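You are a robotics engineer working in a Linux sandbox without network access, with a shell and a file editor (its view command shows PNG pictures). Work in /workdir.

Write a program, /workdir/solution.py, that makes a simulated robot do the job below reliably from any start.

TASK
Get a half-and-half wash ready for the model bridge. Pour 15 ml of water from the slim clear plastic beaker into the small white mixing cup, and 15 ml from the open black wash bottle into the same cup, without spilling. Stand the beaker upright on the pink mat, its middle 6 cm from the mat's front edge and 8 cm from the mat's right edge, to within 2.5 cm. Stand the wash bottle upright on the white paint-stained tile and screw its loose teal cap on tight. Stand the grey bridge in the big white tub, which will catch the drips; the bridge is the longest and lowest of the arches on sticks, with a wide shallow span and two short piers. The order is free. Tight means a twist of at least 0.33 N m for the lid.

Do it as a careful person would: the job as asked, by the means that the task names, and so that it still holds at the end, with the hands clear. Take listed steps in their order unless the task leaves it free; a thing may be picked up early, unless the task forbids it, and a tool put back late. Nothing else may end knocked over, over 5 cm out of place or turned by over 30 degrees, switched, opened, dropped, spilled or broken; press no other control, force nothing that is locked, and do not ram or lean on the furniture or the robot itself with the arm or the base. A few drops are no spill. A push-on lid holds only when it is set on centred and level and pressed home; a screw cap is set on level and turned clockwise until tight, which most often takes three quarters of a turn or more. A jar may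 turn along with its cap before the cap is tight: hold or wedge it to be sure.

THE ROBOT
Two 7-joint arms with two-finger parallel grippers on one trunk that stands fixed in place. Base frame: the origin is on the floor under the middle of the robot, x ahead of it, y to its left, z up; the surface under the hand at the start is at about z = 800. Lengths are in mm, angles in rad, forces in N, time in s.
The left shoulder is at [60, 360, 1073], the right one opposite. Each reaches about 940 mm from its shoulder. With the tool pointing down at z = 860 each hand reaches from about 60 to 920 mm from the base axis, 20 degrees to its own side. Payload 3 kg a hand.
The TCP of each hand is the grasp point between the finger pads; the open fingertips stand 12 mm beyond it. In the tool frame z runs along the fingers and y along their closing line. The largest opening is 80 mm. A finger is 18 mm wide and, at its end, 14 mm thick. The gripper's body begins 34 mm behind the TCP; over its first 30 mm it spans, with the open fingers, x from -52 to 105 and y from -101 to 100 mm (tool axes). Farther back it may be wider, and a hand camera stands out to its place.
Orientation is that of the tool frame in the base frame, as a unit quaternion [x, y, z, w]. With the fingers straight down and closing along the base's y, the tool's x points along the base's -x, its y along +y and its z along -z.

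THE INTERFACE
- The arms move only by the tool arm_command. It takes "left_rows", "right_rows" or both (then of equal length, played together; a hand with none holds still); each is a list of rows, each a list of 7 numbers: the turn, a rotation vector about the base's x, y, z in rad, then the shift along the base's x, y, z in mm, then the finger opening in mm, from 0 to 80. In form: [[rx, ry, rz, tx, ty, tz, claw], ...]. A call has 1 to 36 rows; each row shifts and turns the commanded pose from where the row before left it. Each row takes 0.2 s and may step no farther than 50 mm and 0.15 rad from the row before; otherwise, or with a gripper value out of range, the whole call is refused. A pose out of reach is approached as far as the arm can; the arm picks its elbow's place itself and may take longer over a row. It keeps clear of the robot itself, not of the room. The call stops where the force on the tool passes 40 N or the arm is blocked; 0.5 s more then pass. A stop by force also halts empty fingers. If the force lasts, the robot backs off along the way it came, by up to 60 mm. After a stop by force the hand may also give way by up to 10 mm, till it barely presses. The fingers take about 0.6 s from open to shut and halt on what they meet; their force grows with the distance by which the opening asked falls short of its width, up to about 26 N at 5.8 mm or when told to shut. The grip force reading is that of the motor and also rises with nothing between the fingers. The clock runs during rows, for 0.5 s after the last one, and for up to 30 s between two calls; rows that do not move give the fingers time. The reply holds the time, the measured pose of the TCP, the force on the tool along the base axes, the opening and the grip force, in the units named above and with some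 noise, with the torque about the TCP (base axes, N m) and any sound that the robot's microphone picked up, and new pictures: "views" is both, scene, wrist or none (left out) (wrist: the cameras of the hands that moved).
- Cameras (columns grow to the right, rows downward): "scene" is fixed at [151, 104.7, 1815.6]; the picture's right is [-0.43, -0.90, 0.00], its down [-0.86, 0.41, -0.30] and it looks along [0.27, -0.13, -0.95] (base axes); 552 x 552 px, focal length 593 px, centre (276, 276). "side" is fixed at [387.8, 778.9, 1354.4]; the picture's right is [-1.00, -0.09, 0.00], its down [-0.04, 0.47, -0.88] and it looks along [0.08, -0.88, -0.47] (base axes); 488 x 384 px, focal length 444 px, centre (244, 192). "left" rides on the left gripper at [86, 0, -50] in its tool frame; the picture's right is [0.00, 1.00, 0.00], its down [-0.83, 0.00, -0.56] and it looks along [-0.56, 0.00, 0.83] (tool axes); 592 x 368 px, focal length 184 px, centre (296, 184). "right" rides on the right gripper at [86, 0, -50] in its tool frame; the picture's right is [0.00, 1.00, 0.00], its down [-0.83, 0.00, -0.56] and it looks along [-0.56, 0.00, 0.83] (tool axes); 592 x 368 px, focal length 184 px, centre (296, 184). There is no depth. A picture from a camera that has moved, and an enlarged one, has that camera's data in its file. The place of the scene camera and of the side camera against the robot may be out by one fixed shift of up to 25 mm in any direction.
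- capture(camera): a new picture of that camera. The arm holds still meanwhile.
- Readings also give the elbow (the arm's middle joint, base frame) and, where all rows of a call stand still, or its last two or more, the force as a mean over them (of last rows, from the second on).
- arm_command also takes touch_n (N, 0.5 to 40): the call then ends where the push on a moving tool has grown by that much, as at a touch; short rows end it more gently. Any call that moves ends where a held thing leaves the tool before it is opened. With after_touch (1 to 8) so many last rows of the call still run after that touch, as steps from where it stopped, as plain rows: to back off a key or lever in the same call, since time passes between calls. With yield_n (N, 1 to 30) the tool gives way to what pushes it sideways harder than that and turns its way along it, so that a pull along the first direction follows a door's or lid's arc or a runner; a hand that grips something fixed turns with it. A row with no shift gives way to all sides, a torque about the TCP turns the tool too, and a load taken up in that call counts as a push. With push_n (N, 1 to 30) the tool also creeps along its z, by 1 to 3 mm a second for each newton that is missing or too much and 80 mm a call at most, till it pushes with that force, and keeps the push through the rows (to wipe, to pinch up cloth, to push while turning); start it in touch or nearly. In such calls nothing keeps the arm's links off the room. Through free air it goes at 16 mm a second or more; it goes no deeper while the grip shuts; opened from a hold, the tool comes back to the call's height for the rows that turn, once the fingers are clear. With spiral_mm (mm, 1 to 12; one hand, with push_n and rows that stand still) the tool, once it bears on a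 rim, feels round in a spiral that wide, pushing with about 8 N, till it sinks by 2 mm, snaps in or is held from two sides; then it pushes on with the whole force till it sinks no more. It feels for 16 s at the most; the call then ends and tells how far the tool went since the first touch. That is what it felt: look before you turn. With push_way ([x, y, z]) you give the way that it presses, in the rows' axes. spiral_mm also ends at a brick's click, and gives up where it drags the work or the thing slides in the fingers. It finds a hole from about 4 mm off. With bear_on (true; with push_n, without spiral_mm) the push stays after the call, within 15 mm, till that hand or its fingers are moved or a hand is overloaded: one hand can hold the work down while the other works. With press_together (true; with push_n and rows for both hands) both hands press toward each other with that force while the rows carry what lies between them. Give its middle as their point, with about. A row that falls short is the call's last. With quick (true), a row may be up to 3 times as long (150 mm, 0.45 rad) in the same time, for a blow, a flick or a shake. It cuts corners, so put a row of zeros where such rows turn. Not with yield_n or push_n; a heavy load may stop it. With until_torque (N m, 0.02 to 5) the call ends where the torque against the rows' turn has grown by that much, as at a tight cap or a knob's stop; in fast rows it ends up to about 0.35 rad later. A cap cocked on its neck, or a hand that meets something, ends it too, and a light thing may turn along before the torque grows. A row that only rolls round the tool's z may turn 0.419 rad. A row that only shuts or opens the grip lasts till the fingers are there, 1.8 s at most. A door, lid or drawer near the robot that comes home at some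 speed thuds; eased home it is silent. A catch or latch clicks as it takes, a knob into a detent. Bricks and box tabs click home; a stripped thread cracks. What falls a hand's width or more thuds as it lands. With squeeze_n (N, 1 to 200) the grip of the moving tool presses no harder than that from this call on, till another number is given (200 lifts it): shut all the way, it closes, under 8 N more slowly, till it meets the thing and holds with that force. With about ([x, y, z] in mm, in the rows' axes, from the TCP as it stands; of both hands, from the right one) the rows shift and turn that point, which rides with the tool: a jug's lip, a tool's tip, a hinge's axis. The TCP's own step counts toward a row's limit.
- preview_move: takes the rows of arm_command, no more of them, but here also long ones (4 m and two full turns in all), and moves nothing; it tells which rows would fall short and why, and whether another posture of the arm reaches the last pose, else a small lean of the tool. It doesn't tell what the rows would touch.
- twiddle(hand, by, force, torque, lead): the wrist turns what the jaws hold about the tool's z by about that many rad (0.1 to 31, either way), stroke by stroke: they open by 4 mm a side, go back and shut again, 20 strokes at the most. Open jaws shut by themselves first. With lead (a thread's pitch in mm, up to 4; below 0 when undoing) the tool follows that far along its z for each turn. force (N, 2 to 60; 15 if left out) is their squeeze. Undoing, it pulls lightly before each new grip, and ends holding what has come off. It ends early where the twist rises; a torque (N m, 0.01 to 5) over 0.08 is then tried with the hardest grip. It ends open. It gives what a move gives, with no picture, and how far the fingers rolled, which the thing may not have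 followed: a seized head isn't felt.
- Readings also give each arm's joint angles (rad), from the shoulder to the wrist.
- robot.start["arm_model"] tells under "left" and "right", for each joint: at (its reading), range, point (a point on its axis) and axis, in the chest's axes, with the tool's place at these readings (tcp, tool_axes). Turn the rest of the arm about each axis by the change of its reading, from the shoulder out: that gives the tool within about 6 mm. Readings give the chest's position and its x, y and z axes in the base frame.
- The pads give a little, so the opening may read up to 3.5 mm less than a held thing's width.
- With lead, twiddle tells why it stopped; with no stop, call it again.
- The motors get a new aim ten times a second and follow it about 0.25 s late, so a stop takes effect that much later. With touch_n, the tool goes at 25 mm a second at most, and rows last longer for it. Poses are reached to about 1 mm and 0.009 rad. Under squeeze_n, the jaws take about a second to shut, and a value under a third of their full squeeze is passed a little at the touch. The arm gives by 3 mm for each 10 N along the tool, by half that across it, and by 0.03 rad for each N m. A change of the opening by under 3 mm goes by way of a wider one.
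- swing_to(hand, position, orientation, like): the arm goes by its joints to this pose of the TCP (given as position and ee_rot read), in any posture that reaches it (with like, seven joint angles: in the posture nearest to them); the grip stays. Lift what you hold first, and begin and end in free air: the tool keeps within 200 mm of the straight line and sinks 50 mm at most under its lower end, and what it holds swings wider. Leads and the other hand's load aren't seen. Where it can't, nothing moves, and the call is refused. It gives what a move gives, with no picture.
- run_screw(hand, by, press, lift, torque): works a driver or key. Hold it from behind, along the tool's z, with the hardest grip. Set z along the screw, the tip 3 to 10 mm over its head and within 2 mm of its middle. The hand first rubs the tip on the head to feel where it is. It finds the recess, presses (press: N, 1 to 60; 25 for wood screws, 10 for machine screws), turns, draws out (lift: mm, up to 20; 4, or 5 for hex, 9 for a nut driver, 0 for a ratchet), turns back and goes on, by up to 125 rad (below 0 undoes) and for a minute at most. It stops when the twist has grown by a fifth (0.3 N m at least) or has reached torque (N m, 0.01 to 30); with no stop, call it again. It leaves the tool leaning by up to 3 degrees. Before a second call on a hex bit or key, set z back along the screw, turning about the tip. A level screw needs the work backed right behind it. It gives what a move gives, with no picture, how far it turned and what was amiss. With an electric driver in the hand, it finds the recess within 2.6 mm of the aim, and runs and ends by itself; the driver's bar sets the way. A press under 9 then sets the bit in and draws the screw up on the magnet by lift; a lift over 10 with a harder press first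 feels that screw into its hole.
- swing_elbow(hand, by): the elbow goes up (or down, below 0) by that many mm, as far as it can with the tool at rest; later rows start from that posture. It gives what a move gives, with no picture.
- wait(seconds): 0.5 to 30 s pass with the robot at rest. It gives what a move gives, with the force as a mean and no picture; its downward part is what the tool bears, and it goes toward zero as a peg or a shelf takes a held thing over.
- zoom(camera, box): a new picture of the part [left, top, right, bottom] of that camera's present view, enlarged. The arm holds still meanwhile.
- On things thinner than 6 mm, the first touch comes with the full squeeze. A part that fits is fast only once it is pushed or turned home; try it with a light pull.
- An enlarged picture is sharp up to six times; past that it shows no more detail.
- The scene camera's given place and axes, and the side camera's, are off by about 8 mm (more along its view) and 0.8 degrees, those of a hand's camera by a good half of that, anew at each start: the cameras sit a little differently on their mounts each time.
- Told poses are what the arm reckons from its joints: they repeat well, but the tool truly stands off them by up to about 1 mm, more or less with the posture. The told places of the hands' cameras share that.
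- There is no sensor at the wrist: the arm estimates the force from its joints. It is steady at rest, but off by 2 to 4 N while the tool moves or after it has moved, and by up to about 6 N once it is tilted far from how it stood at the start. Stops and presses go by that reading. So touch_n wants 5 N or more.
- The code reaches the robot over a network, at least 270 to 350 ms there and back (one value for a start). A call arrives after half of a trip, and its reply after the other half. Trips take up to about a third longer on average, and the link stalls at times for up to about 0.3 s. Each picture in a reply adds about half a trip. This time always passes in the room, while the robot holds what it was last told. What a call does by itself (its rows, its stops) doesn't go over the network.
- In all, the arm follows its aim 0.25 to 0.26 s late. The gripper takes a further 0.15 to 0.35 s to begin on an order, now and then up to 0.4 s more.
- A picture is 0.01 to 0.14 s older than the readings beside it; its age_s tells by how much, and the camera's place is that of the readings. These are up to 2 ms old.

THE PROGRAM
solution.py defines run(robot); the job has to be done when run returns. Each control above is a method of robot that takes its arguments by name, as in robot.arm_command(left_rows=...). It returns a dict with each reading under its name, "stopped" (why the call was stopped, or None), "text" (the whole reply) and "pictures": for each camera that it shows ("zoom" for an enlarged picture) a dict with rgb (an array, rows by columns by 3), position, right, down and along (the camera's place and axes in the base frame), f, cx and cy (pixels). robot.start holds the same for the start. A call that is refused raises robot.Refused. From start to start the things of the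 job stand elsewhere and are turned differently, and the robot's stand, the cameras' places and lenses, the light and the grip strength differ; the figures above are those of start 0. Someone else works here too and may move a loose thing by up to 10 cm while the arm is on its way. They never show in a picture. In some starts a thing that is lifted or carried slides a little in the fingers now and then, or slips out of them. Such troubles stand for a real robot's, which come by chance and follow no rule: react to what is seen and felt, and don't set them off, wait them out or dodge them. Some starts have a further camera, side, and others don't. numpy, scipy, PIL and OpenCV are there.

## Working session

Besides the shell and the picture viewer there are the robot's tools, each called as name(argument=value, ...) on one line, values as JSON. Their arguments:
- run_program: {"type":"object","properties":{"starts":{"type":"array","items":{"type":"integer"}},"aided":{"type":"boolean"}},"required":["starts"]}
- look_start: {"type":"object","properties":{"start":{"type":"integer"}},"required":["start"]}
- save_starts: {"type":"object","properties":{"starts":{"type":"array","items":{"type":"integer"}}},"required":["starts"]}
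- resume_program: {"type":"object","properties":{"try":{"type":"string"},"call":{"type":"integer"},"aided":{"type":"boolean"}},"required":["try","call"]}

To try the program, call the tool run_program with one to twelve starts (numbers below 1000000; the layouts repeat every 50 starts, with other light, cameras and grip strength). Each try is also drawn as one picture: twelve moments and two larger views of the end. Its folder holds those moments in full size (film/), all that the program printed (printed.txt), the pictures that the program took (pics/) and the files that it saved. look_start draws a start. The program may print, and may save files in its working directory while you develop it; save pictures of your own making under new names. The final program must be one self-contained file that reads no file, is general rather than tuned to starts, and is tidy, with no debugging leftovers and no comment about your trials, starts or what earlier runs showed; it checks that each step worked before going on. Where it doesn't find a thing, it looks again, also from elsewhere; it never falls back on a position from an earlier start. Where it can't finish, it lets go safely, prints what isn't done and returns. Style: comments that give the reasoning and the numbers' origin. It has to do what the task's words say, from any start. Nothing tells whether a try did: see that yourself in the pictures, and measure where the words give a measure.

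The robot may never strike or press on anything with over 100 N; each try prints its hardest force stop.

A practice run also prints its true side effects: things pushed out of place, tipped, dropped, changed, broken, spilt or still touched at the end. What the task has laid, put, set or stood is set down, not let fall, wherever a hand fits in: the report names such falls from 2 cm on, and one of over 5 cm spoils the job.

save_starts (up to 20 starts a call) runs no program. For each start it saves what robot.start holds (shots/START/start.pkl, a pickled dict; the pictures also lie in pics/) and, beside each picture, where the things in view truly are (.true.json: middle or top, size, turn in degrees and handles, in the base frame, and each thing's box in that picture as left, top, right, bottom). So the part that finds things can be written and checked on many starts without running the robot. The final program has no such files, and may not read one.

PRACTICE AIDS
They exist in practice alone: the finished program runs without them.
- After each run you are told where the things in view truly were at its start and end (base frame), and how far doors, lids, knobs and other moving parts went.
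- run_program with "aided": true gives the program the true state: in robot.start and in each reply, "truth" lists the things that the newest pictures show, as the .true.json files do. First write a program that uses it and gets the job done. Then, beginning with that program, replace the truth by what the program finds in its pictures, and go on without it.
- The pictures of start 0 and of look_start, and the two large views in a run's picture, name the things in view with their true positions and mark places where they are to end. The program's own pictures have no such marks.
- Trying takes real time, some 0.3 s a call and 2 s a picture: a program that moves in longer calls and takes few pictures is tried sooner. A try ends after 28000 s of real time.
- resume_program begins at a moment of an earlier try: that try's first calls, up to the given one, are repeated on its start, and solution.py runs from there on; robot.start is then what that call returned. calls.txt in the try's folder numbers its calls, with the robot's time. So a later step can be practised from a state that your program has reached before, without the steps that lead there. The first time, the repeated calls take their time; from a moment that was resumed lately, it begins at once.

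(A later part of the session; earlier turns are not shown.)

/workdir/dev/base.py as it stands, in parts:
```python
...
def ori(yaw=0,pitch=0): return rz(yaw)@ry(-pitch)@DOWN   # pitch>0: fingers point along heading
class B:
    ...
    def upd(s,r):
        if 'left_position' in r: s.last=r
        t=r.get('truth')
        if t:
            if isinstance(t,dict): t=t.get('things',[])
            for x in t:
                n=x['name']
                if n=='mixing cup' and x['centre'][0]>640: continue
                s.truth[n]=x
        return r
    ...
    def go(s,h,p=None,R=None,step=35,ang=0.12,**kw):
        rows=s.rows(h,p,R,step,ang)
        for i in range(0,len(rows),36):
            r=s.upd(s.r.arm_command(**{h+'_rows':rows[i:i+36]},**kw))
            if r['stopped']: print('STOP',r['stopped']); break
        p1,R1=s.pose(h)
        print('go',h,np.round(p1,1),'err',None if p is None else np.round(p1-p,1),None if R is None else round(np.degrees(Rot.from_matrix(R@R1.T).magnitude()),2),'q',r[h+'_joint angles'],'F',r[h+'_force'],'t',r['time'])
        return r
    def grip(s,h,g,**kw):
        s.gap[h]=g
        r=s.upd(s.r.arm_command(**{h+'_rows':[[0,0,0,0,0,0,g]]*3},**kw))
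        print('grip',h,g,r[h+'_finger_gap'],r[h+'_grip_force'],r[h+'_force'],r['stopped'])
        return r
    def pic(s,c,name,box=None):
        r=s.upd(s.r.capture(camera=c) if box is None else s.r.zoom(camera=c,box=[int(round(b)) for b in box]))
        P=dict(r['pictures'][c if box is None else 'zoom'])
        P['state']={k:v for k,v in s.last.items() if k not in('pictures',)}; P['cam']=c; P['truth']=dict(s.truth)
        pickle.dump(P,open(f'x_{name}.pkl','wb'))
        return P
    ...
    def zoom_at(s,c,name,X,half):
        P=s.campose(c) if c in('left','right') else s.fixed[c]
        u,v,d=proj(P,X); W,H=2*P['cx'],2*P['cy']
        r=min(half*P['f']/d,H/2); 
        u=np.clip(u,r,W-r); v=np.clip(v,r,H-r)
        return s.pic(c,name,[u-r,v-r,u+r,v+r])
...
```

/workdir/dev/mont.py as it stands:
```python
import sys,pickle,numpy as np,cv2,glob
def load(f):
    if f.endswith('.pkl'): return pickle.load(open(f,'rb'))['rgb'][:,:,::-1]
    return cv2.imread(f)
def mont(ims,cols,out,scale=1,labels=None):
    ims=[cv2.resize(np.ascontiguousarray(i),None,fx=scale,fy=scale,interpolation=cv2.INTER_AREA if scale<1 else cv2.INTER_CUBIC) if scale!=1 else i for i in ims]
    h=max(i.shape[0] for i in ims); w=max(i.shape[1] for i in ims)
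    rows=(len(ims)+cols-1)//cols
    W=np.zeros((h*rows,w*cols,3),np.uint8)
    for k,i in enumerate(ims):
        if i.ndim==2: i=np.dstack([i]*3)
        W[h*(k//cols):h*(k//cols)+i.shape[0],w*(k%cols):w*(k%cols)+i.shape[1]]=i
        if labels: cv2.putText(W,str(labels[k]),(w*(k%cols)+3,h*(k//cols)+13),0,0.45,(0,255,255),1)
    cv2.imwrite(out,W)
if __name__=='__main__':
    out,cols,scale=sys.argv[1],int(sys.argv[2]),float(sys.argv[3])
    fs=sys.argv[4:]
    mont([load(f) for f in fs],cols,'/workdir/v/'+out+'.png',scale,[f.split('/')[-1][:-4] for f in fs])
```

View /workdir/v/a.png

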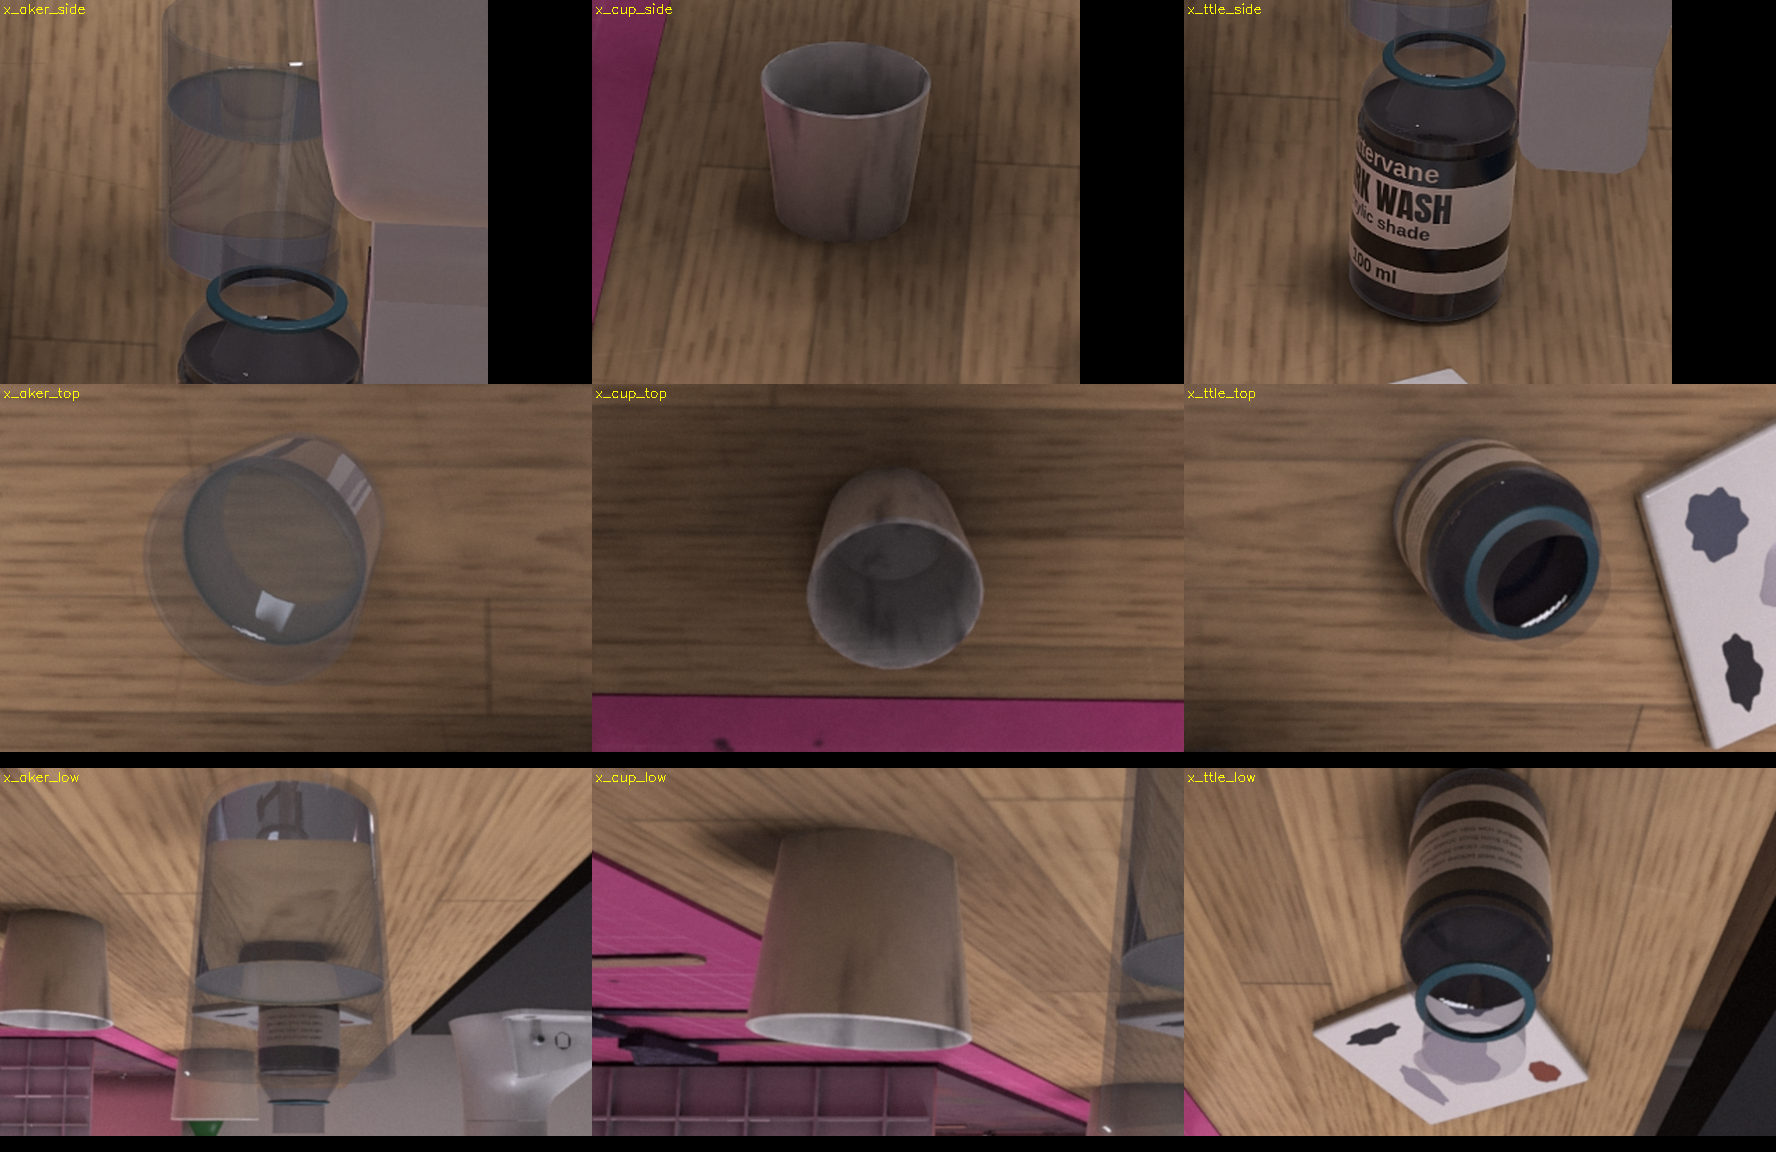

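View /workdir/v/b.png

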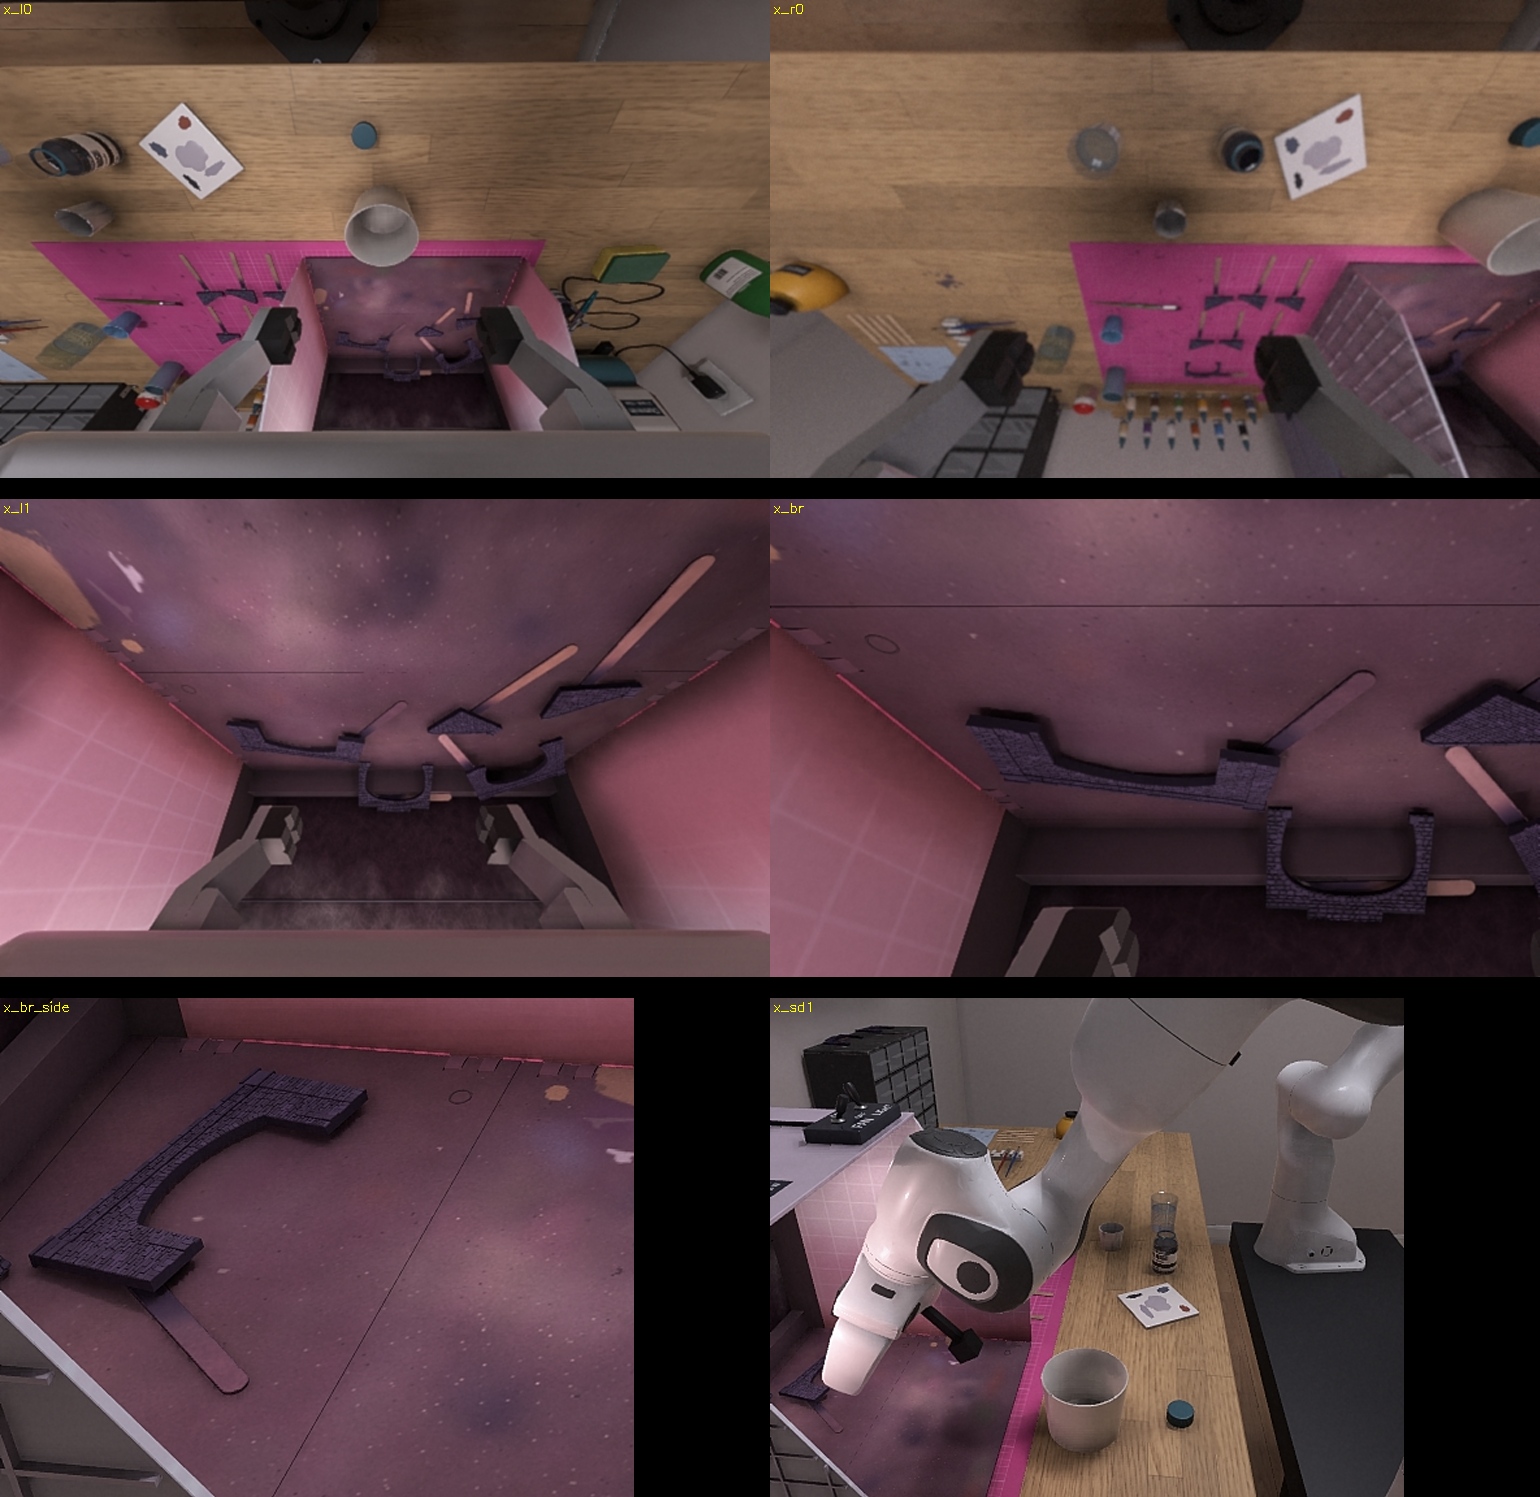

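```bash
cd /workdir && cat > dev/geo.py <<'E'
import numpy as np,cv2,pickle
def projn(P,X):
    d=np.asarray(X,float)-np.array(P['position']); z=d@np.array(P['along'])
    return np.stack([P['cx']+P['f']*(d@np.array(P['right']))/z,P['cy']+P['f']*(d@np.array(P['down']))/z],-1)
def ray(P,u,v):
    d=np.array(P['along'])+np.array(P['right'])*(u-P['cx'])/P['f']+np.array(P['down'])*(v-P['cy'])/P['f']; return d/np.linalg.norm(d)
def onplane(P,u,v,val,ax=2):
    d=ray(P,u,v); o=np.array(P['position']); return o+d*(val-o[ax])/d[ax]
def ortho(P,x0,x1,y0,y1,z,res,grid=None):
    xs=np.arange(x1,x0,-res); ys=np.arange(y1,y0,-res)
    X,Y=np.meshgrid(xs,ys,indexing='ij')
    uv=projn(P,np.stack([X,Y,np.full(X.shape,z)],-1)).astype(np.float32)-0.5
    im=cv2.remap(P['rgb'],uv[...,0],uv[...,1],cv2.INTER_CUBIC)[:,:,::-1].copy()
    if grid:
        for x in np.arange(np.ceil(x0/grid)*grid,x1,grid):
            r=int((x1-x)/res); cv2.putText(im,'%d'%x,(0,r),0,0.35,(0,255,255))
            for y in np.arange(np.ceil(y0/grid)*grid,y1,grid):
                c=int((y1-y)/res); cv2.circle(im,(c,r),1,(0,255,0),-1); cv2.putText(im,'%d'%y,(c-10,10),0,0.35,(0,255,255))
    return im
def L(f): return pickle.load(open(f,'rb'))
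E
cd dev; python3 -c "
from geo import *
from mont import mont
d='../runs/004_start0/'
ims=[ortho(L(d+f),680,900,70,370,812,0.4,20) for f in ['x_br_side.pkl','x_br.pkl']]
ims=[np.clip(i*1.6,0,255).astype(np.uint8) for i in ims]
mont(ims,2,'../v/a.png')
S=L('../shots/0/start.pkl')['pictures']
P=S['side']
for n,(u,v) in dict(frontbot=(602,792),fronttop=(597,645),apex=(328,268),backbot=(125,762),backtop=(57,480)).items():
    print(n,onplane(P,u/3,v/3,92,1).round(), onplane(P,u/3,v/3,805,2).round())
P=S['left']
for n,(u,v) in dict(fr=(748,238),fl=(1228,238),bl=(1080,505),matr=(155,196),matl=(1287,187)).items():
    print(n,onplane(P,u/2.5,v/2.5,803,2).round())
print(onplane(P,745/2.5,720/2.5,1140).round())
"
```

```text
frontbot [538.  92. 821.] [542.  72. 805.]
fronttop [536.  92. 932.] [ 580. -115.  805.]
apex [ 671.   92. 1161.] [ 1194. -1177.   805.]
backbot [861.  92. 822.] [877.  69. 805.]
backtop [ 857.   92. 1029.] [1180. -381.  805.]
fr [534.  97. 803.]
fl [535. 507. 803.]
bl [830. 503. 803.]
matr [ 503. -388.  803.]
matl [497. 532. 803.]
[ 662.   92. 1140.]
```

View /workdir/v/a.png

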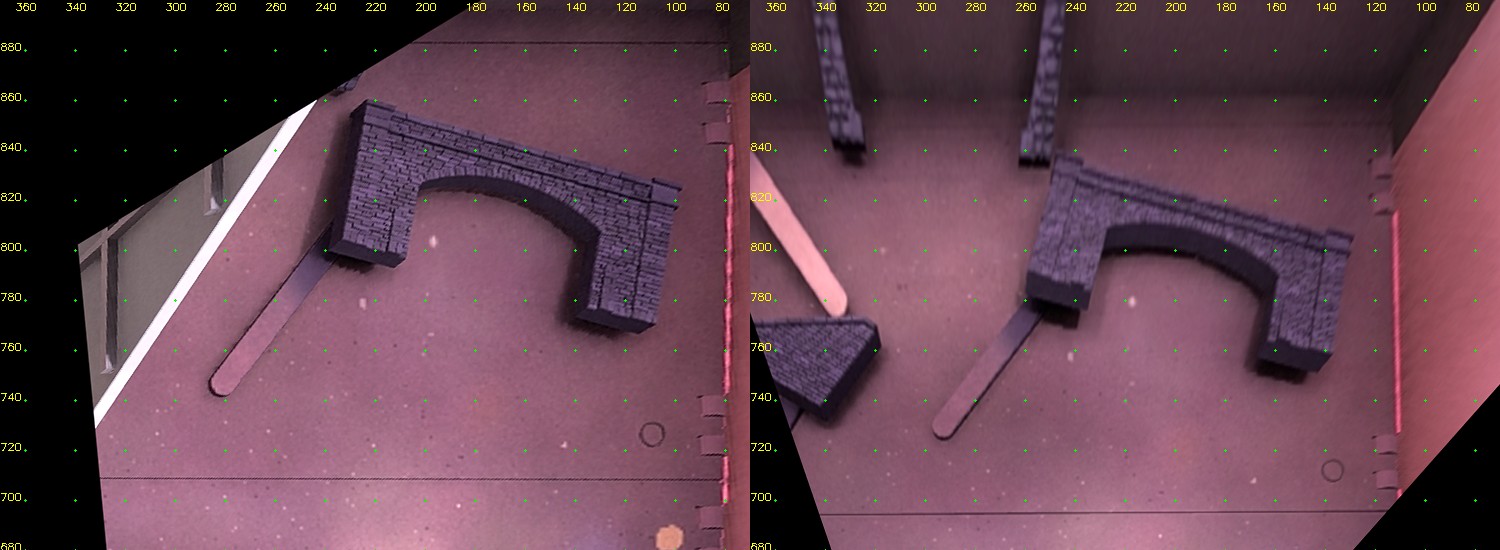

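```bash
cd /workdir && cat > dev/e2.py <<'E'
def run(robot):
    b=B(robot); b.fixed=robot.start['pictures']
    T=b.truth; c=lambda n:np.array(T[n]['centre'])
    b.go('left',[400,400,1100],ori())
    for h,s in (('right',-1),('left',1)):
        for i,(p,yaw,pit) in enumerate([([420,280,1100],0,-15),([420,280,1080],80,-25),([420,150,1080],-80,-25),([440,200,980],0,-20),([380,200,1000],-150,-10)]):
            if i==2: b.go(h,None,ori(0,-20))
            if i==4: b.go(h,None,ori(-80*s,-20))
            b.go(h,[p[0],p[1]*s,p[2]],ori(yaw*s,pit)); b.pic(h,f'cal_{h}{i}')
        b.go(h,[400,300*s,1080],ori(-70*s))
        b.go(h,[400,450*s,1100],ori())
    b.go('left',[420,150,1050],ori())
    b.go('right',[420,-250,1130],ori(90,56))
    b.zoom_at('right','hand_y',[420,150,1120],120)
    b.pic('right','hand_y_full')
    b.go('left',None,ori(-90))
    b.zoom_at('right','hand_x',[420,150,1120],120)
    b.grip('left',30)
    b.zoom_at('right','hand_x30',[420,150,1070],50)
    b.go('left',[400,450,1100],ori())
    # level views
    b.go('right',[400,-420,1000],ori(122,56))
    b.go('right',[400,-420,895],ori(122,56))
    b.zoom_at('right','beaker_lv',c('water beaker'),45)
    b.zoom_at('right','bottle_lv',c('wash bottle'),52)
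    b.go('right',[437,-380,885],ori(90,56))
    b.zoom_at('right','cup_lv',c('mixing cup'),30)
    b.go('right',[437,-380,1050],ori(90,56))
    b.go('right',[480,-228,950],ori(0,-34))
    b.zoom_at('right','cup_top',c('mixing cup'),35)
    b.go('right',[400,-400,1100],ori())
    b.go('left',[335,50,1050],ori(-90,56))
    b.go('left',[335,0,900],ori(-90,56))
    b.zoom_at('left','bottle_lv2',c('wash bottle'),52)
    b.go('left',[335,50,1050],ori(-90,56))
    b.go('left',[440,440,1050],ori(-90,56))
    b.go('left',[440,440,900],ori(-90,56))
    b.zoom_at('left','tub_lv',c('slop tub'),62)
    b.zoom_at('left','cap_lv',[320,220,808],25)
    b.go('left',[440,440,1050],ori(-90,56))
E
cat dev/base.py dev/e2.py > solution.py
```

```text
(no output)
```

run_program(starts=[0], aided=true)

```text
start 0: the program ran to its end; ended at 115 s after 57 calls; force stops 0; side effects: none; picture: runs/005_start0/film.png
truly, at the start (base frame, mm): water beaker middle [335.0, -318.0, 836.0], turned 70.0 degrees; mixing cup middle [437.0, -228.0, 821.0], turned -175.0 degrees; craft mat middle [800.0, 70.0, 792.0], turned -90.0 degrees; wash bottle middle [335.0, -150.0, 845.0], turned 132.0 degrees; palette tile middle [347.0, -29.0, 803.0], turned 120.0 degrees; low model bridge arch middle [771.0, 209.0, 810.0], turned -104.0 degrees; slop tub middle [440.0, 243.0, 840.0], turned -19.0 degrees; booth light switch middle [720.0, 138.0, 1181.0], turned to 24.0 degrees (shut -24.0, open 24.0); booth fan switch middle [706.0, 192.0, 1181.0], turned to -24.0 degrees (shut -24.0, open 24.0); flat paintbrush middle [655.0, -290.0, 806.0], turned 86.0 degrees; mixing cup middle [710.0, -340.0, 823.0], turned -70.0 degrees; left-hand brick wing wall middle [595.0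, -124.0, 806.0], turned -87.0 degrees; right-hand stone wing wall middle [595.0, 18.0, 806.0], turned -88.0 degrees; right-hand brick wing wall middle [590.0, -54.0, 806.0], turned -93.0 degrees; rinse jar middle [760.0, -470.0, 842.0], turned -90.0 degrees; left-hand stone wing wall middle [739.0, 23.0, 806.0], turned -94.0 degrees
truly, at the end (base frame, mm): water beaker middle [335.0, -318.0, 836.0], turned 70.0 degrees; mixing cup middle [437.0, -228.0, 821.0], turned -175.0 degrees; craft mat middle [800.0, 70.0, 792.0], turned -90.0 degrees; wash bottle middle [335.0, -150.0, 845.0], turned 132.0 degrees; palette tile middle [347.0, -29.0, 803.0], turned 120.0 degrees; low model bridge arch middle [771.0, 209.0, 810.0], turned -104.0 degrees; slop tub middle [440.0, 243.0, 840.0], turned -19.0 degrees; lid middle [320.0, 220.0, 808.0], turned -90.0 degrees; booth fan switch middle [706.0, 192.0, 1181.0], turned to -24.0 degrees (shut -24.0, open 24.0); left-hand brick wing wall middle [732.0, 374.0, 811.0], turned -121.0 degrees; flat paintbrush middle [655.0, -290.0, 806.0], turned 86.0 degrees; mixing cup middle [710.0, -340.0, 823.0], turned -70.0 degrees; booth light switch middle [720.0, 138.0, 1181.0], turned to 24.0 degrees (shut -24.0, open 24.0)
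truly, parts that move: booth light switch turns from -24 (shut) to 24 (open) degrees: 24 at the start, 24 to 24 on the way, 24 at the end; booth fan switch turns from -24 (shut) to 24 (open) degrees: -24 at the start, -24 to -24 on the way, -24 at the end; airbrush trigger slides from 0 (shut) to 4 (open) mm: -0 at the start, -0 to -0 on the way, -0 at the end
9.6] err [ 0.6  0.8 -0.4] 0.16 q [0.321, -0.656, -0.136, 2.656, -0.091, 1.136, -0.969] F [1.3, 2.4, -1.7] t 59.3
go left [ 398.9  450.7 1099.8] err [-1.1  0.7 -0.2] 0.34 q [-0.108, -0.649, -0.136, 2.599, -0.086, 1.192, -0.182] F [0.1, 0.1, -1.1] t 62.4
go left [ 419.9  150.4 1050.5] err [-0.1  0.4  0.5] 0.49 q [0.164, -0.396, 0.349, 2.515, 0.15, 1.007, 0.401] F [0.6, 1.0, -1.6] t 65.8
go right [ 420.4 -250.4 1130. ] err [ 0.4 -0.4  0. ] 0.17 q [0.623, -0.714, -0.644, 2.651, 0.654, 1.091, -1.794] F [-0.7, 0.3, -0.4] t 69.6
go left [ 419.5  149.7 1050.8] err None 0.26 q [0.415, -0.374, 0.108, 2.517, 0.047, 1.002, -1.08] F [0.5, 1.5, 0.3] t 75.0
grip left 30 29.4 0.0 [0.5, 1.3, -0.1] None
go left [ 400.2  449.4 1099.4] err [ 0.2 -0.6 -0.6] 0.28 q [-0.18, -0.644, -0.066, 2.602, -0.045, 1.182, -0.215] F [0.8, 1.3, -1.9] t 81.7
go right [ 399.2 -419.8 1001.1] err [-0.8  0.2  1.1] 0.33 q [1.159, -0.115, -1.6, 2.334, 0.396, 1.653, -2.663] F [-1.8, 0.0, 0.2] t 84.1
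go right [ 400.7 -420.   894.5] err [ 0.7  0.  -0.5] 0.4 q [1.593, -0.497, -2.039, 2.379, 0.131, 1.347, -2.519] F [-1.5, 0.0, 1.5] t 85.7
go right [ 436.6 -380.5  885.2] err [-0.4 -0.5  0.2] 0.6 q [1.433, -0.433, -1.873, 2.594, 0.593, 0.93, -2.428] F [-1.7, 1.4, 0.0] t 88.5
go right [ 436.8 -379.9 1050.5] err [-0.2  0.1  0.5] 0.51 q [0.654, -0.527, -1.04, 2.55, 0.511, 1.225, -2.094] F [-1.4, 1.5, -0.9] t 90.9
go right [ 480.2 -228.2  948.9] err [ 0.2 -0.2 -1.1] 0.39 q [0.492, 0.19, -0.255, 2.129, 0.175, 1.407, 0.148] F [-1.6, -0.9, 1.1] t 95.3
go right [ 399.9 -400.1 1100.4] err [-0.1 -0.1  0.4] 0.16 q [0.291, -0.721, -0.351, 2.615, -0.246, 1.225, 0.106] F [-0.2, -0.6, -0.4] t 98.2
go left [ 333.8   49.9 1050.3] err [-1.2 -0.1  0.3] 0.32 q [1.47, -0.749, -0.728, 2.887, 0.976, 0.255, -1.742] F [-0.5, 3.2, -0.7] t 102.0
go left [3.347e+02 5.000e-01 8.993e+02] err [-0.3  0.5 -0.7] 0.31 q [2.354, -1.293, -1.611, 2.772, 0.869, -0.478, -2.203] F [-0.8, 4.0, -1.2] t 103.9
go left [ 335.9   50.3 1049.9] err [ 0.9  0.3 -0.1] 0.27 q [1.47, -0.744, -0.726, 2.883, 1.0, 0.253, -1.761] F [-0.1, 1.8, -1.8] t 106.2
go left [ 439.9  439.7 1049.9] err [-0.1 -0.3 -0.1] 0.24 q [0.819, -0.677, -1.3, 2.45, 0.29, 1.267, -1.995] F [-1.9, 2.1, -1.4] t 109.6
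go left [439.7 439.9 900.2] err [-0.3 -0.1  0.2] 0.29 q [1.225, -0.691, -1.815, 2.506, 0.209, 0.988, -2.201] F [-0.2, 3.4, -1.0] t 111.7
go left [ 440.6  440.7 1049.9] err [ 0.6  0.7 -0.1] 0.25 q [0.812, -0.663, -1.295, 2.447, 0.295, 1.269, -2.002] F [0.6, 2.0, -0.3] t 114.5
```

```bash
cd /workdir; cd $(ls -d runs/* | tail -1); pwd; python3 ../../dev/mont.py a 2 1.5 x_hand_y.pkl x_hand_x.pkl x_hand_x30.pkl x_hand_y_full.pkl;  python3 ../../dev/mont.py b 3 1 x_beaker_lv.pkl x_bottle_lv.pkl x_bottle_lv2.pkl x_cup_lv.pkl x_cup_top.pkl x_tub_lv.pkl x_cap_lv.pkl x_cal_right1.pkl x_cal_right4.pkl
```

```text
/workdir/runs/005_start0
```

View /workdir/v/a.png

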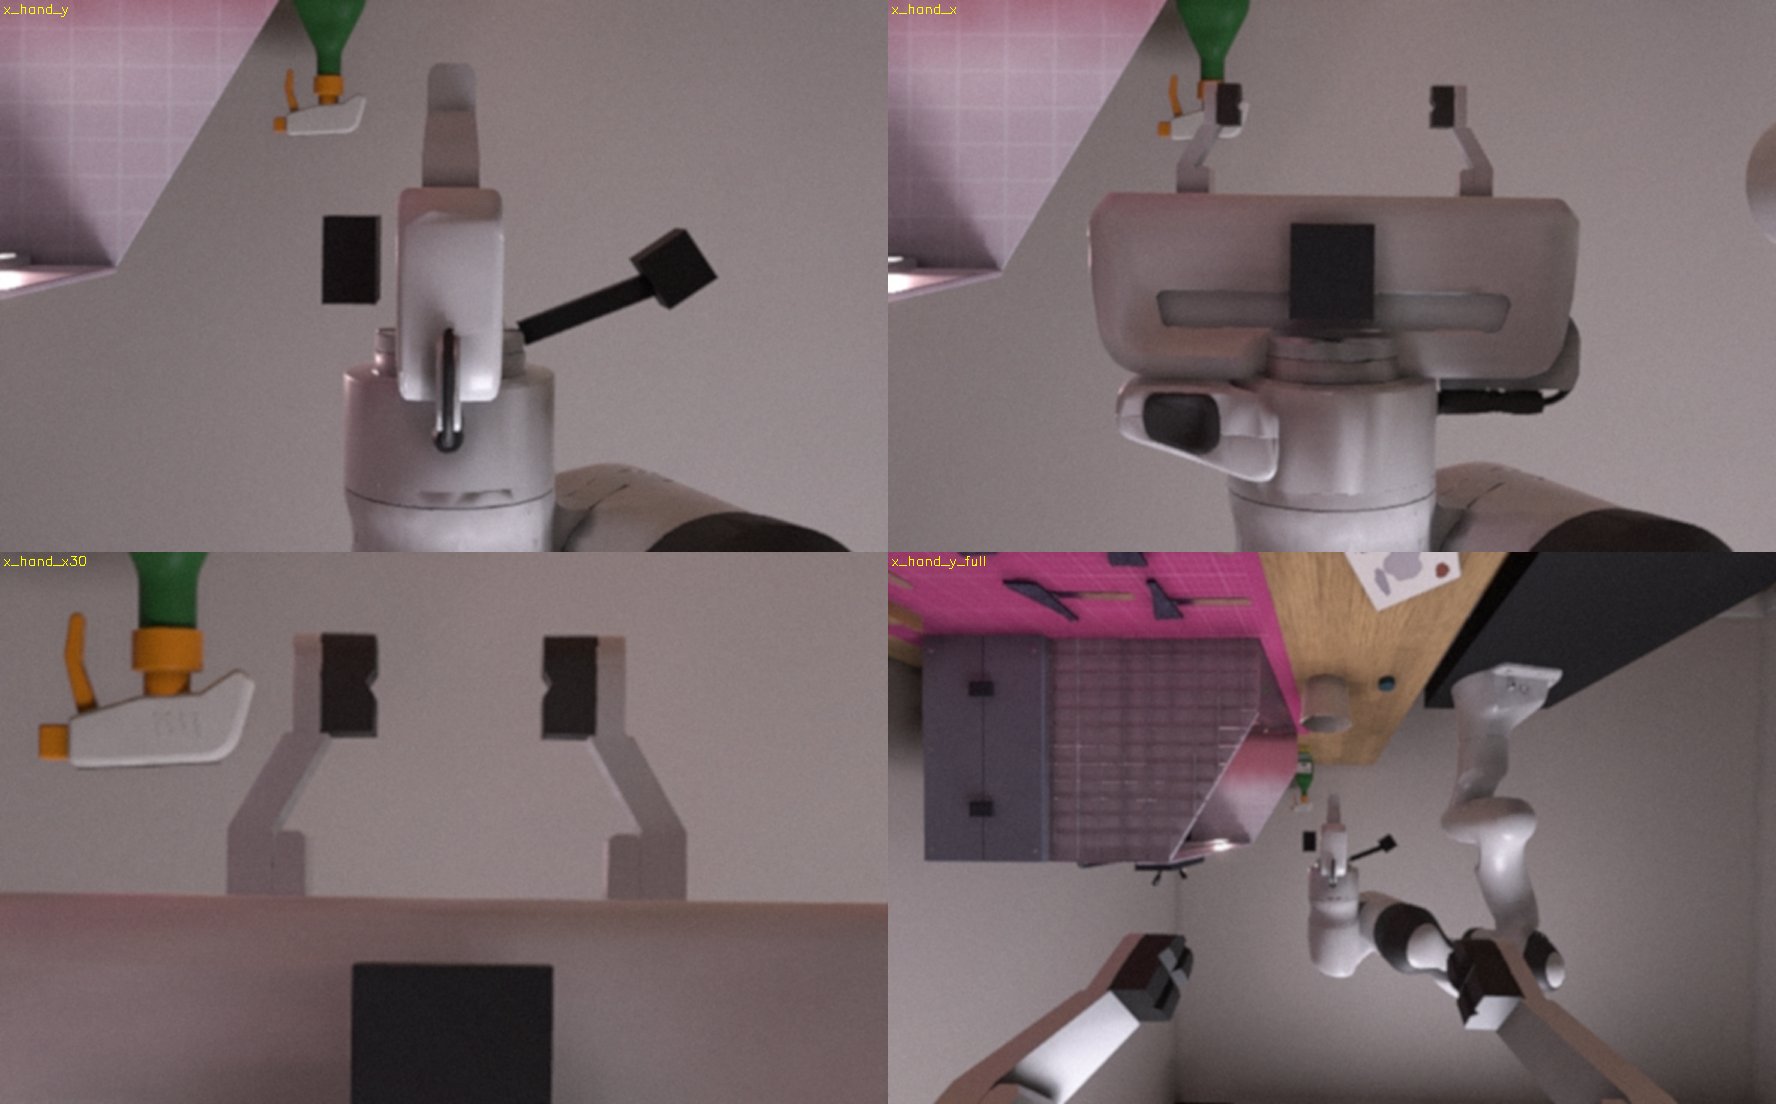

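View /workdir/v/b.png

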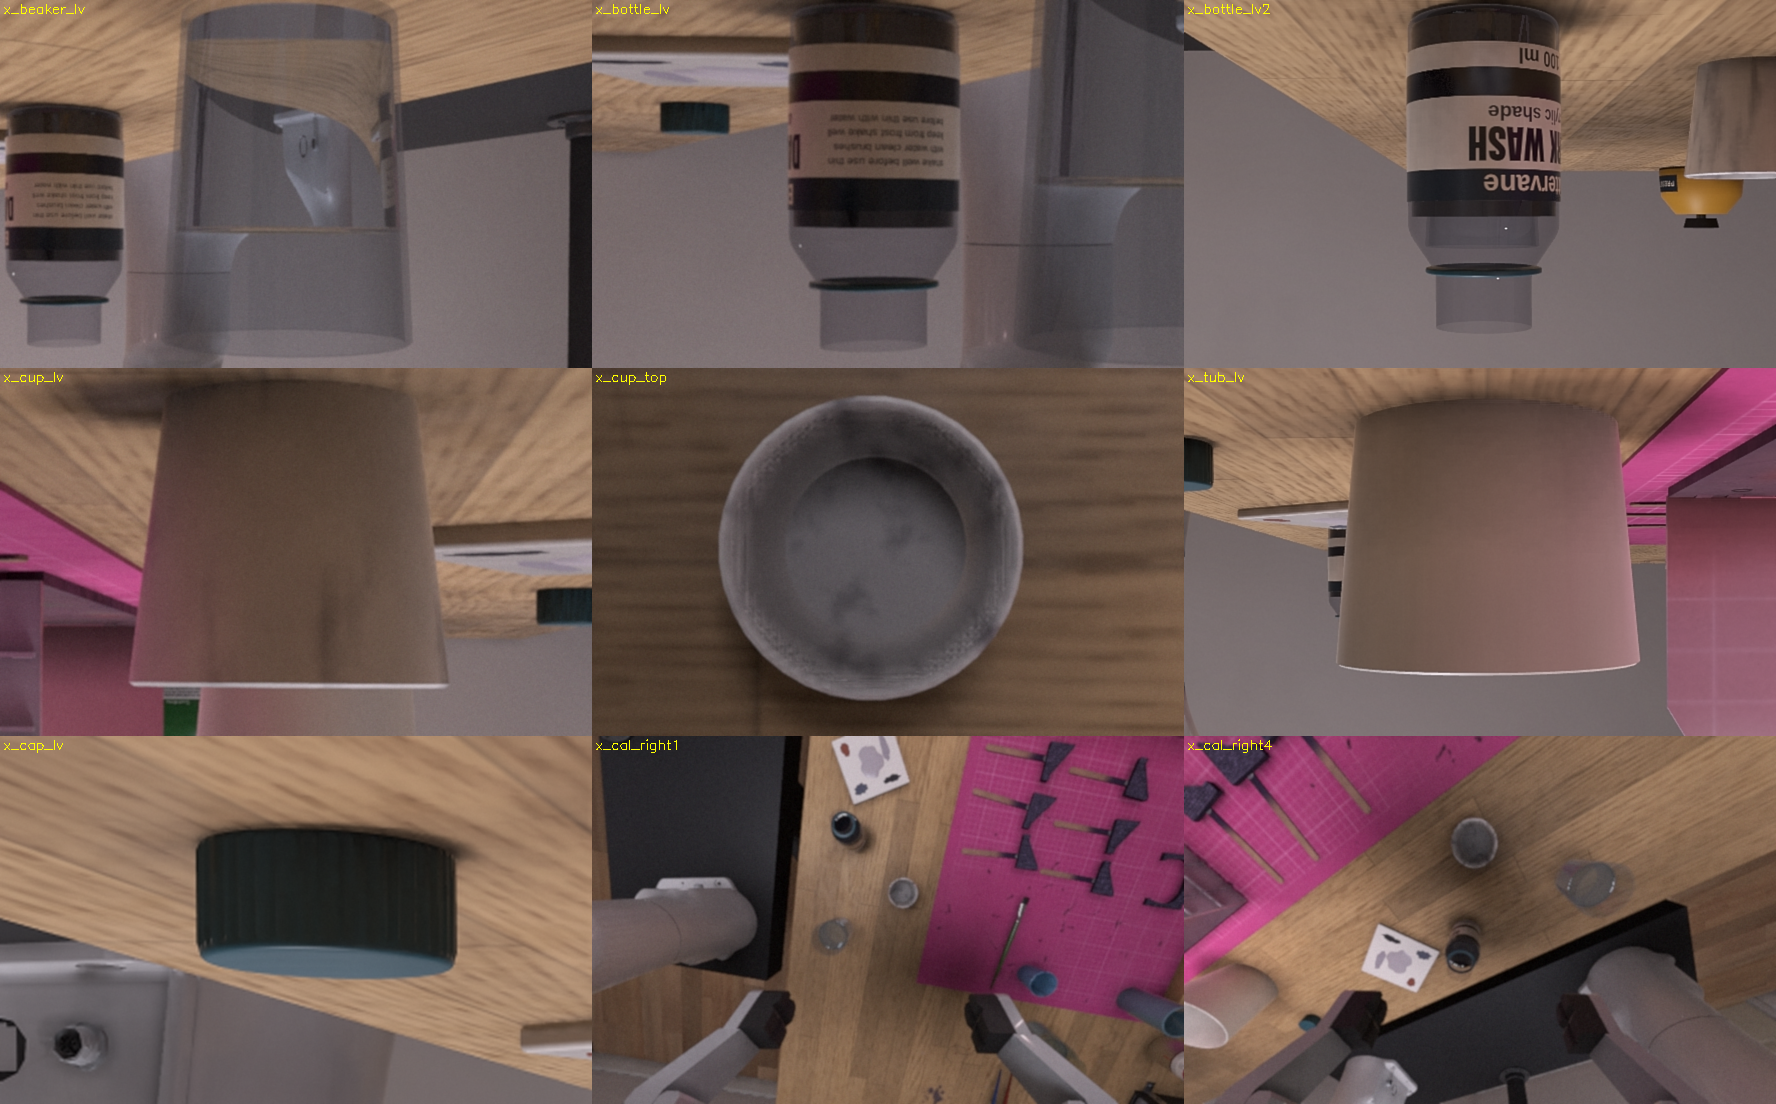

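```bash
cd /workdir && cat > dev/cal.py <<'E'
import numpy as np,cv2,pickle,itertools
from scipy.spatial.transform import Rotation as Rot
from scipy.optimize import least_squares
TABLE=800.
class View:
    def __init__(s,P,fix=np.zeros(6)):
        s.P=P; s.rgb=P['rgb']; s.f=P['f']; s.c=np.array([P['cx'],P['cy']])-0.5
        M=Rot.from_matrix(np.array([P['right'],P['down'],P['along']]).T).as_matrix()
        s.o=np.array(P['position'])+M@fix[:3]; s.M=M@Rot.from_rotvec(fix[3:6]).as_matrix()
        if len(fix)>6: s.f=s.f*(1+fix[6])
    def px(s,X):
        d=(np.asarray(X,float)-s.o)@s.M
        return s.c+s.f*d[...,:2]/np.maximum(d[...,2:],1e-3)
    def ray(s,uv):
        q=(np.asarray(uv,float)-s.c)/s.f
        return np.concatenate([q,np.ones(q.shape[:-1]+(1,))],-1)@s.M.T
    def at(s,uv,z):
        d=s.ray(uv); return s.o+d*((z-s.o[2])/d[...,2])[...,None]
    def sample(s,X,im=None):
        uv=s.px(X).astype(np.float32)
        return cv2.remap(s.rgb if im is None else im,uv[...,0],uv[...,1],cv2.INTER_LINEAR)
def handmask():
    m=np.ones((368,592),np.uint8); m[:3]=0;m[:,:3]=0;m[:,-3:]=0; m[315:]=0
    for sg in(-1,1):
        cv2.fillPoly(m,[np.array([[296+sg*u,v] for u,v in[(50,222),(125,222),(230,320),(50,320)]],np.int32)],0)
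    return m
def matches(views,res=1.5,half=14,search=12):
    xs=np.arange(200,720,res); ys=np.arange(-600,600,res)
    G=np.stack([*np.meshgrid(xs,ys,indexing='ij'),np.full((len(xs),len(ys)),TABLE)],-1)
    O=[];Ms=[]
    for v in views:
        g=np.log(v.rgb.astype(np.float32).mean(2)+10)
        o=v.sample(G,g); o=cv2.GaussianBlur(o,(0,0),0.8)-cv2.GaussianBlur(o,(0,0),5)
        m=(v.sample(G,handmask())>0)&(np.linalg.norm(G-v.o,axis=-1)<1.45*(v.o[2]-TABLE))
        O.append(o); Ms.append(cv2.erode(m.astype(np.uint8),np.ones((2*half+9,)*2),borderValue=0))
    out=[]; w=half+search
    for a,b in itertools.combinations(range(len(views)),2):
        for i in range(w,len(xs)-w-1,half):
            for j in range(w,len(ys)-w-1,half):
                if not(Ms[a][i,j] and Ms[b][i,j]): continue
                S=cv2.matchTemplate(O[b][i-w:i+w+1,j-w:j+w+1],O[a][i-half:i+half+1,j-half:j+half+1],cv2.TM_CCOEFF_NORMED)
                r,c=np.unravel_index(S.argmax(),S.shape)
                if S[r,c]<0.7 or min(r,c)==0 or max(r,c)==2*search: continue
                N=S[r-1:r+2,c-1:c+2].astype(float)
                g=np.array([N[2,1]-N[0,1],N[1,2]-N[1,0]])/2; xy=(N[2,2]+N[0,0]-N[0,2]-N[2,0])/4
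                H=-np.array([[N[2,1]+N[0,1]-2*N[1,1],xy],[xy,N[1,2]+N[1,0]-2*N[1,1]]])
                e,U=np.linalg.eigh(H)
                if e[0]<0.002: continue
                d=np.array([r,c])-search+np.linalg.solve(H,g)
                W=(U*np.sqrt(np.minimum(e/(1.02-S[r,c]),1.))).T
                col=views[a].sample(G[i-half:i+half,j-half:j+half]).reshape(-1,3).astype(float)
                pink=np.mean(col[:,2]>col[:,1]*1.15)
                out.append((a,b,views[a].px(G[i,j]),views[b].px(G[i,j]+[d[0]*res,d[1]*res,0]),W,TABLE+2*pink))
    return out
def calibrate(Ps,n=6,verbose=True):
    fix=np.zeros(n)
    for search in (14,4):
        m=matches([View(P,fix) for P in Ps],search=search)
        A,B_,ua,ub,W,Z=[np.array(x) for x in zip(*m)]
        def res(f):
            V=[View(P,f) for P in Ps]; Xa=np.zeros((len(A),3));Xb=Xa.copy()
            for k,v in enumerate(V):
                Xa[A==k]=v.at(ua[A==k],Z[A==k]); Xb[B_==k]=v.at(ub[B_==k],Z[B_==k])
            return np.einsum('nij,nj->ni',W,(Xa-Xb)[:,:2]).ravel()
        for sc in(2,0.3):
            r=least_squares(res,fix,loss='cauchy',f_scale=sc,x_scale=[1,1,1]+[.003]*(n-3)); fix=r.x
        if verbose: print(len(m),np.round(fix[:3],2),np.round(np.degrees(fix[3:6]),2),fix[6:],'med',np.median(np.abs(r.fun)).round(3))
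    return fix
L=lambda f:pickle.load(open(f,'rb'))
if __name__=='__main__':
    import time
    F={}
    for h in('left','right'):
        Ps=[L(f'../runs/005_start0/x_cal_{h}{i}.pkl') for i in range(5)]
        t=time.time(); F[h]=calibrate(Ps); print(time.time()-t)
        calibrate(Ps,7)
        for sub in([0,1,2],[0,3,4],[1,2,3],[0,2]): print(sub); calibrate([Ps[i] for i in sub])
    pickle.dump(F,open('fix0.pkl','wb'))
E
cd dev; python3 cal.py
```

```text
2126 [-1.51  1.   -5.89] [-0.39 -0.19  0.29] [] med 0.17
2080 [-1.46  1.08 -5.94] [-0.38 -0.19  0.29] [] med 0.141
5.154242992401123
2126 [-1.26  0.97 -6.66] [-0.37 -0.23  0.32] [0.0042233] med 0.156
2079 [-1.29  1.06 -6.58] [-0.37 -0.23  0.32] [0.00334606] med 0.136
[0, 1, 2]
842 [-1.3   1.68 -5.55] [-0.29 -0.24  0.41] [] med 0.166
853 [-1.41  1.67 -5.77] [-0.3  -0.23  0.43] [] med 0.138
[0, 3, 4]
544 [-1.56  1.51 -5.85] [-0.28 -0.14  0.11] [] med 0.121
518 [-1.42  1.5  -5.93] [-0.29 -0.16  0.11] [] med 0.103
[1, 2, 3]
665 [-1.67  0.99 -6.04] [-0.4  -0.07 -0.18] [] med 0.169
634 [-1.57  1.   -6.04] [-0.4  -0.11 -0.06] [] med 0.128
[0, 2]
280 [-7.46 -4.48 37.44] [ 0.4  -1.15  4.66] [] med 0.189
218 [-8.2  -4.54 41.58] [ 0.49 -1.54  6.11] [] med 0.186
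1731 [ 4.95 -0.61 16.68] [-0.15 -0.8  -0.48] [] med 0.238
1455 [ 4.92 -0.6  16.54] [-0.15 -0.8  -0.48] [] med 0.228
3.6302247047424316
1731 [ 4.83 -0.63 16.35] [-0.14 -0.78 -0.5 ] [0.00224315] med 0.235
1455 [ 4.9  -0.63 16.19] [-0.14 -0.79 -0.5 ] [0.00211359] med 0.225
[0, 1, 2]
656 [ 5.58 -0.98 16.58] [-0.21 -0.89 -0.54] [] med 0.215
594 [ 5.25 -0.7  16.33] [-0.17 -0.83 -0.56] [] med 0.211
[0, 3, 4]
425 [ 4.61 -0.18 15.84] [-0.11 -0.8  -0.4 ] [] med 0.202
332 [ 4.82 -0.06 15.45] [-0.09 -0.83 -0.38] [] med 0.183
[1, 2, 3]
591 [ 4.94 -0.11 16.97] [-0.07 -1.03  0.67] [] med 0.227
480 [ 4.79 -0.25 17.17] [-0.09 -0.98  0.57] [] med 0.2
[0, 2]
182 [10.41 -8.1  47.67] [-0.01 -0.41 -3.24] [] med 0.197
142 [ 11.9  -12.34  61.19] [ 0.02 -0.52 -3.08] [] med 0.194
```

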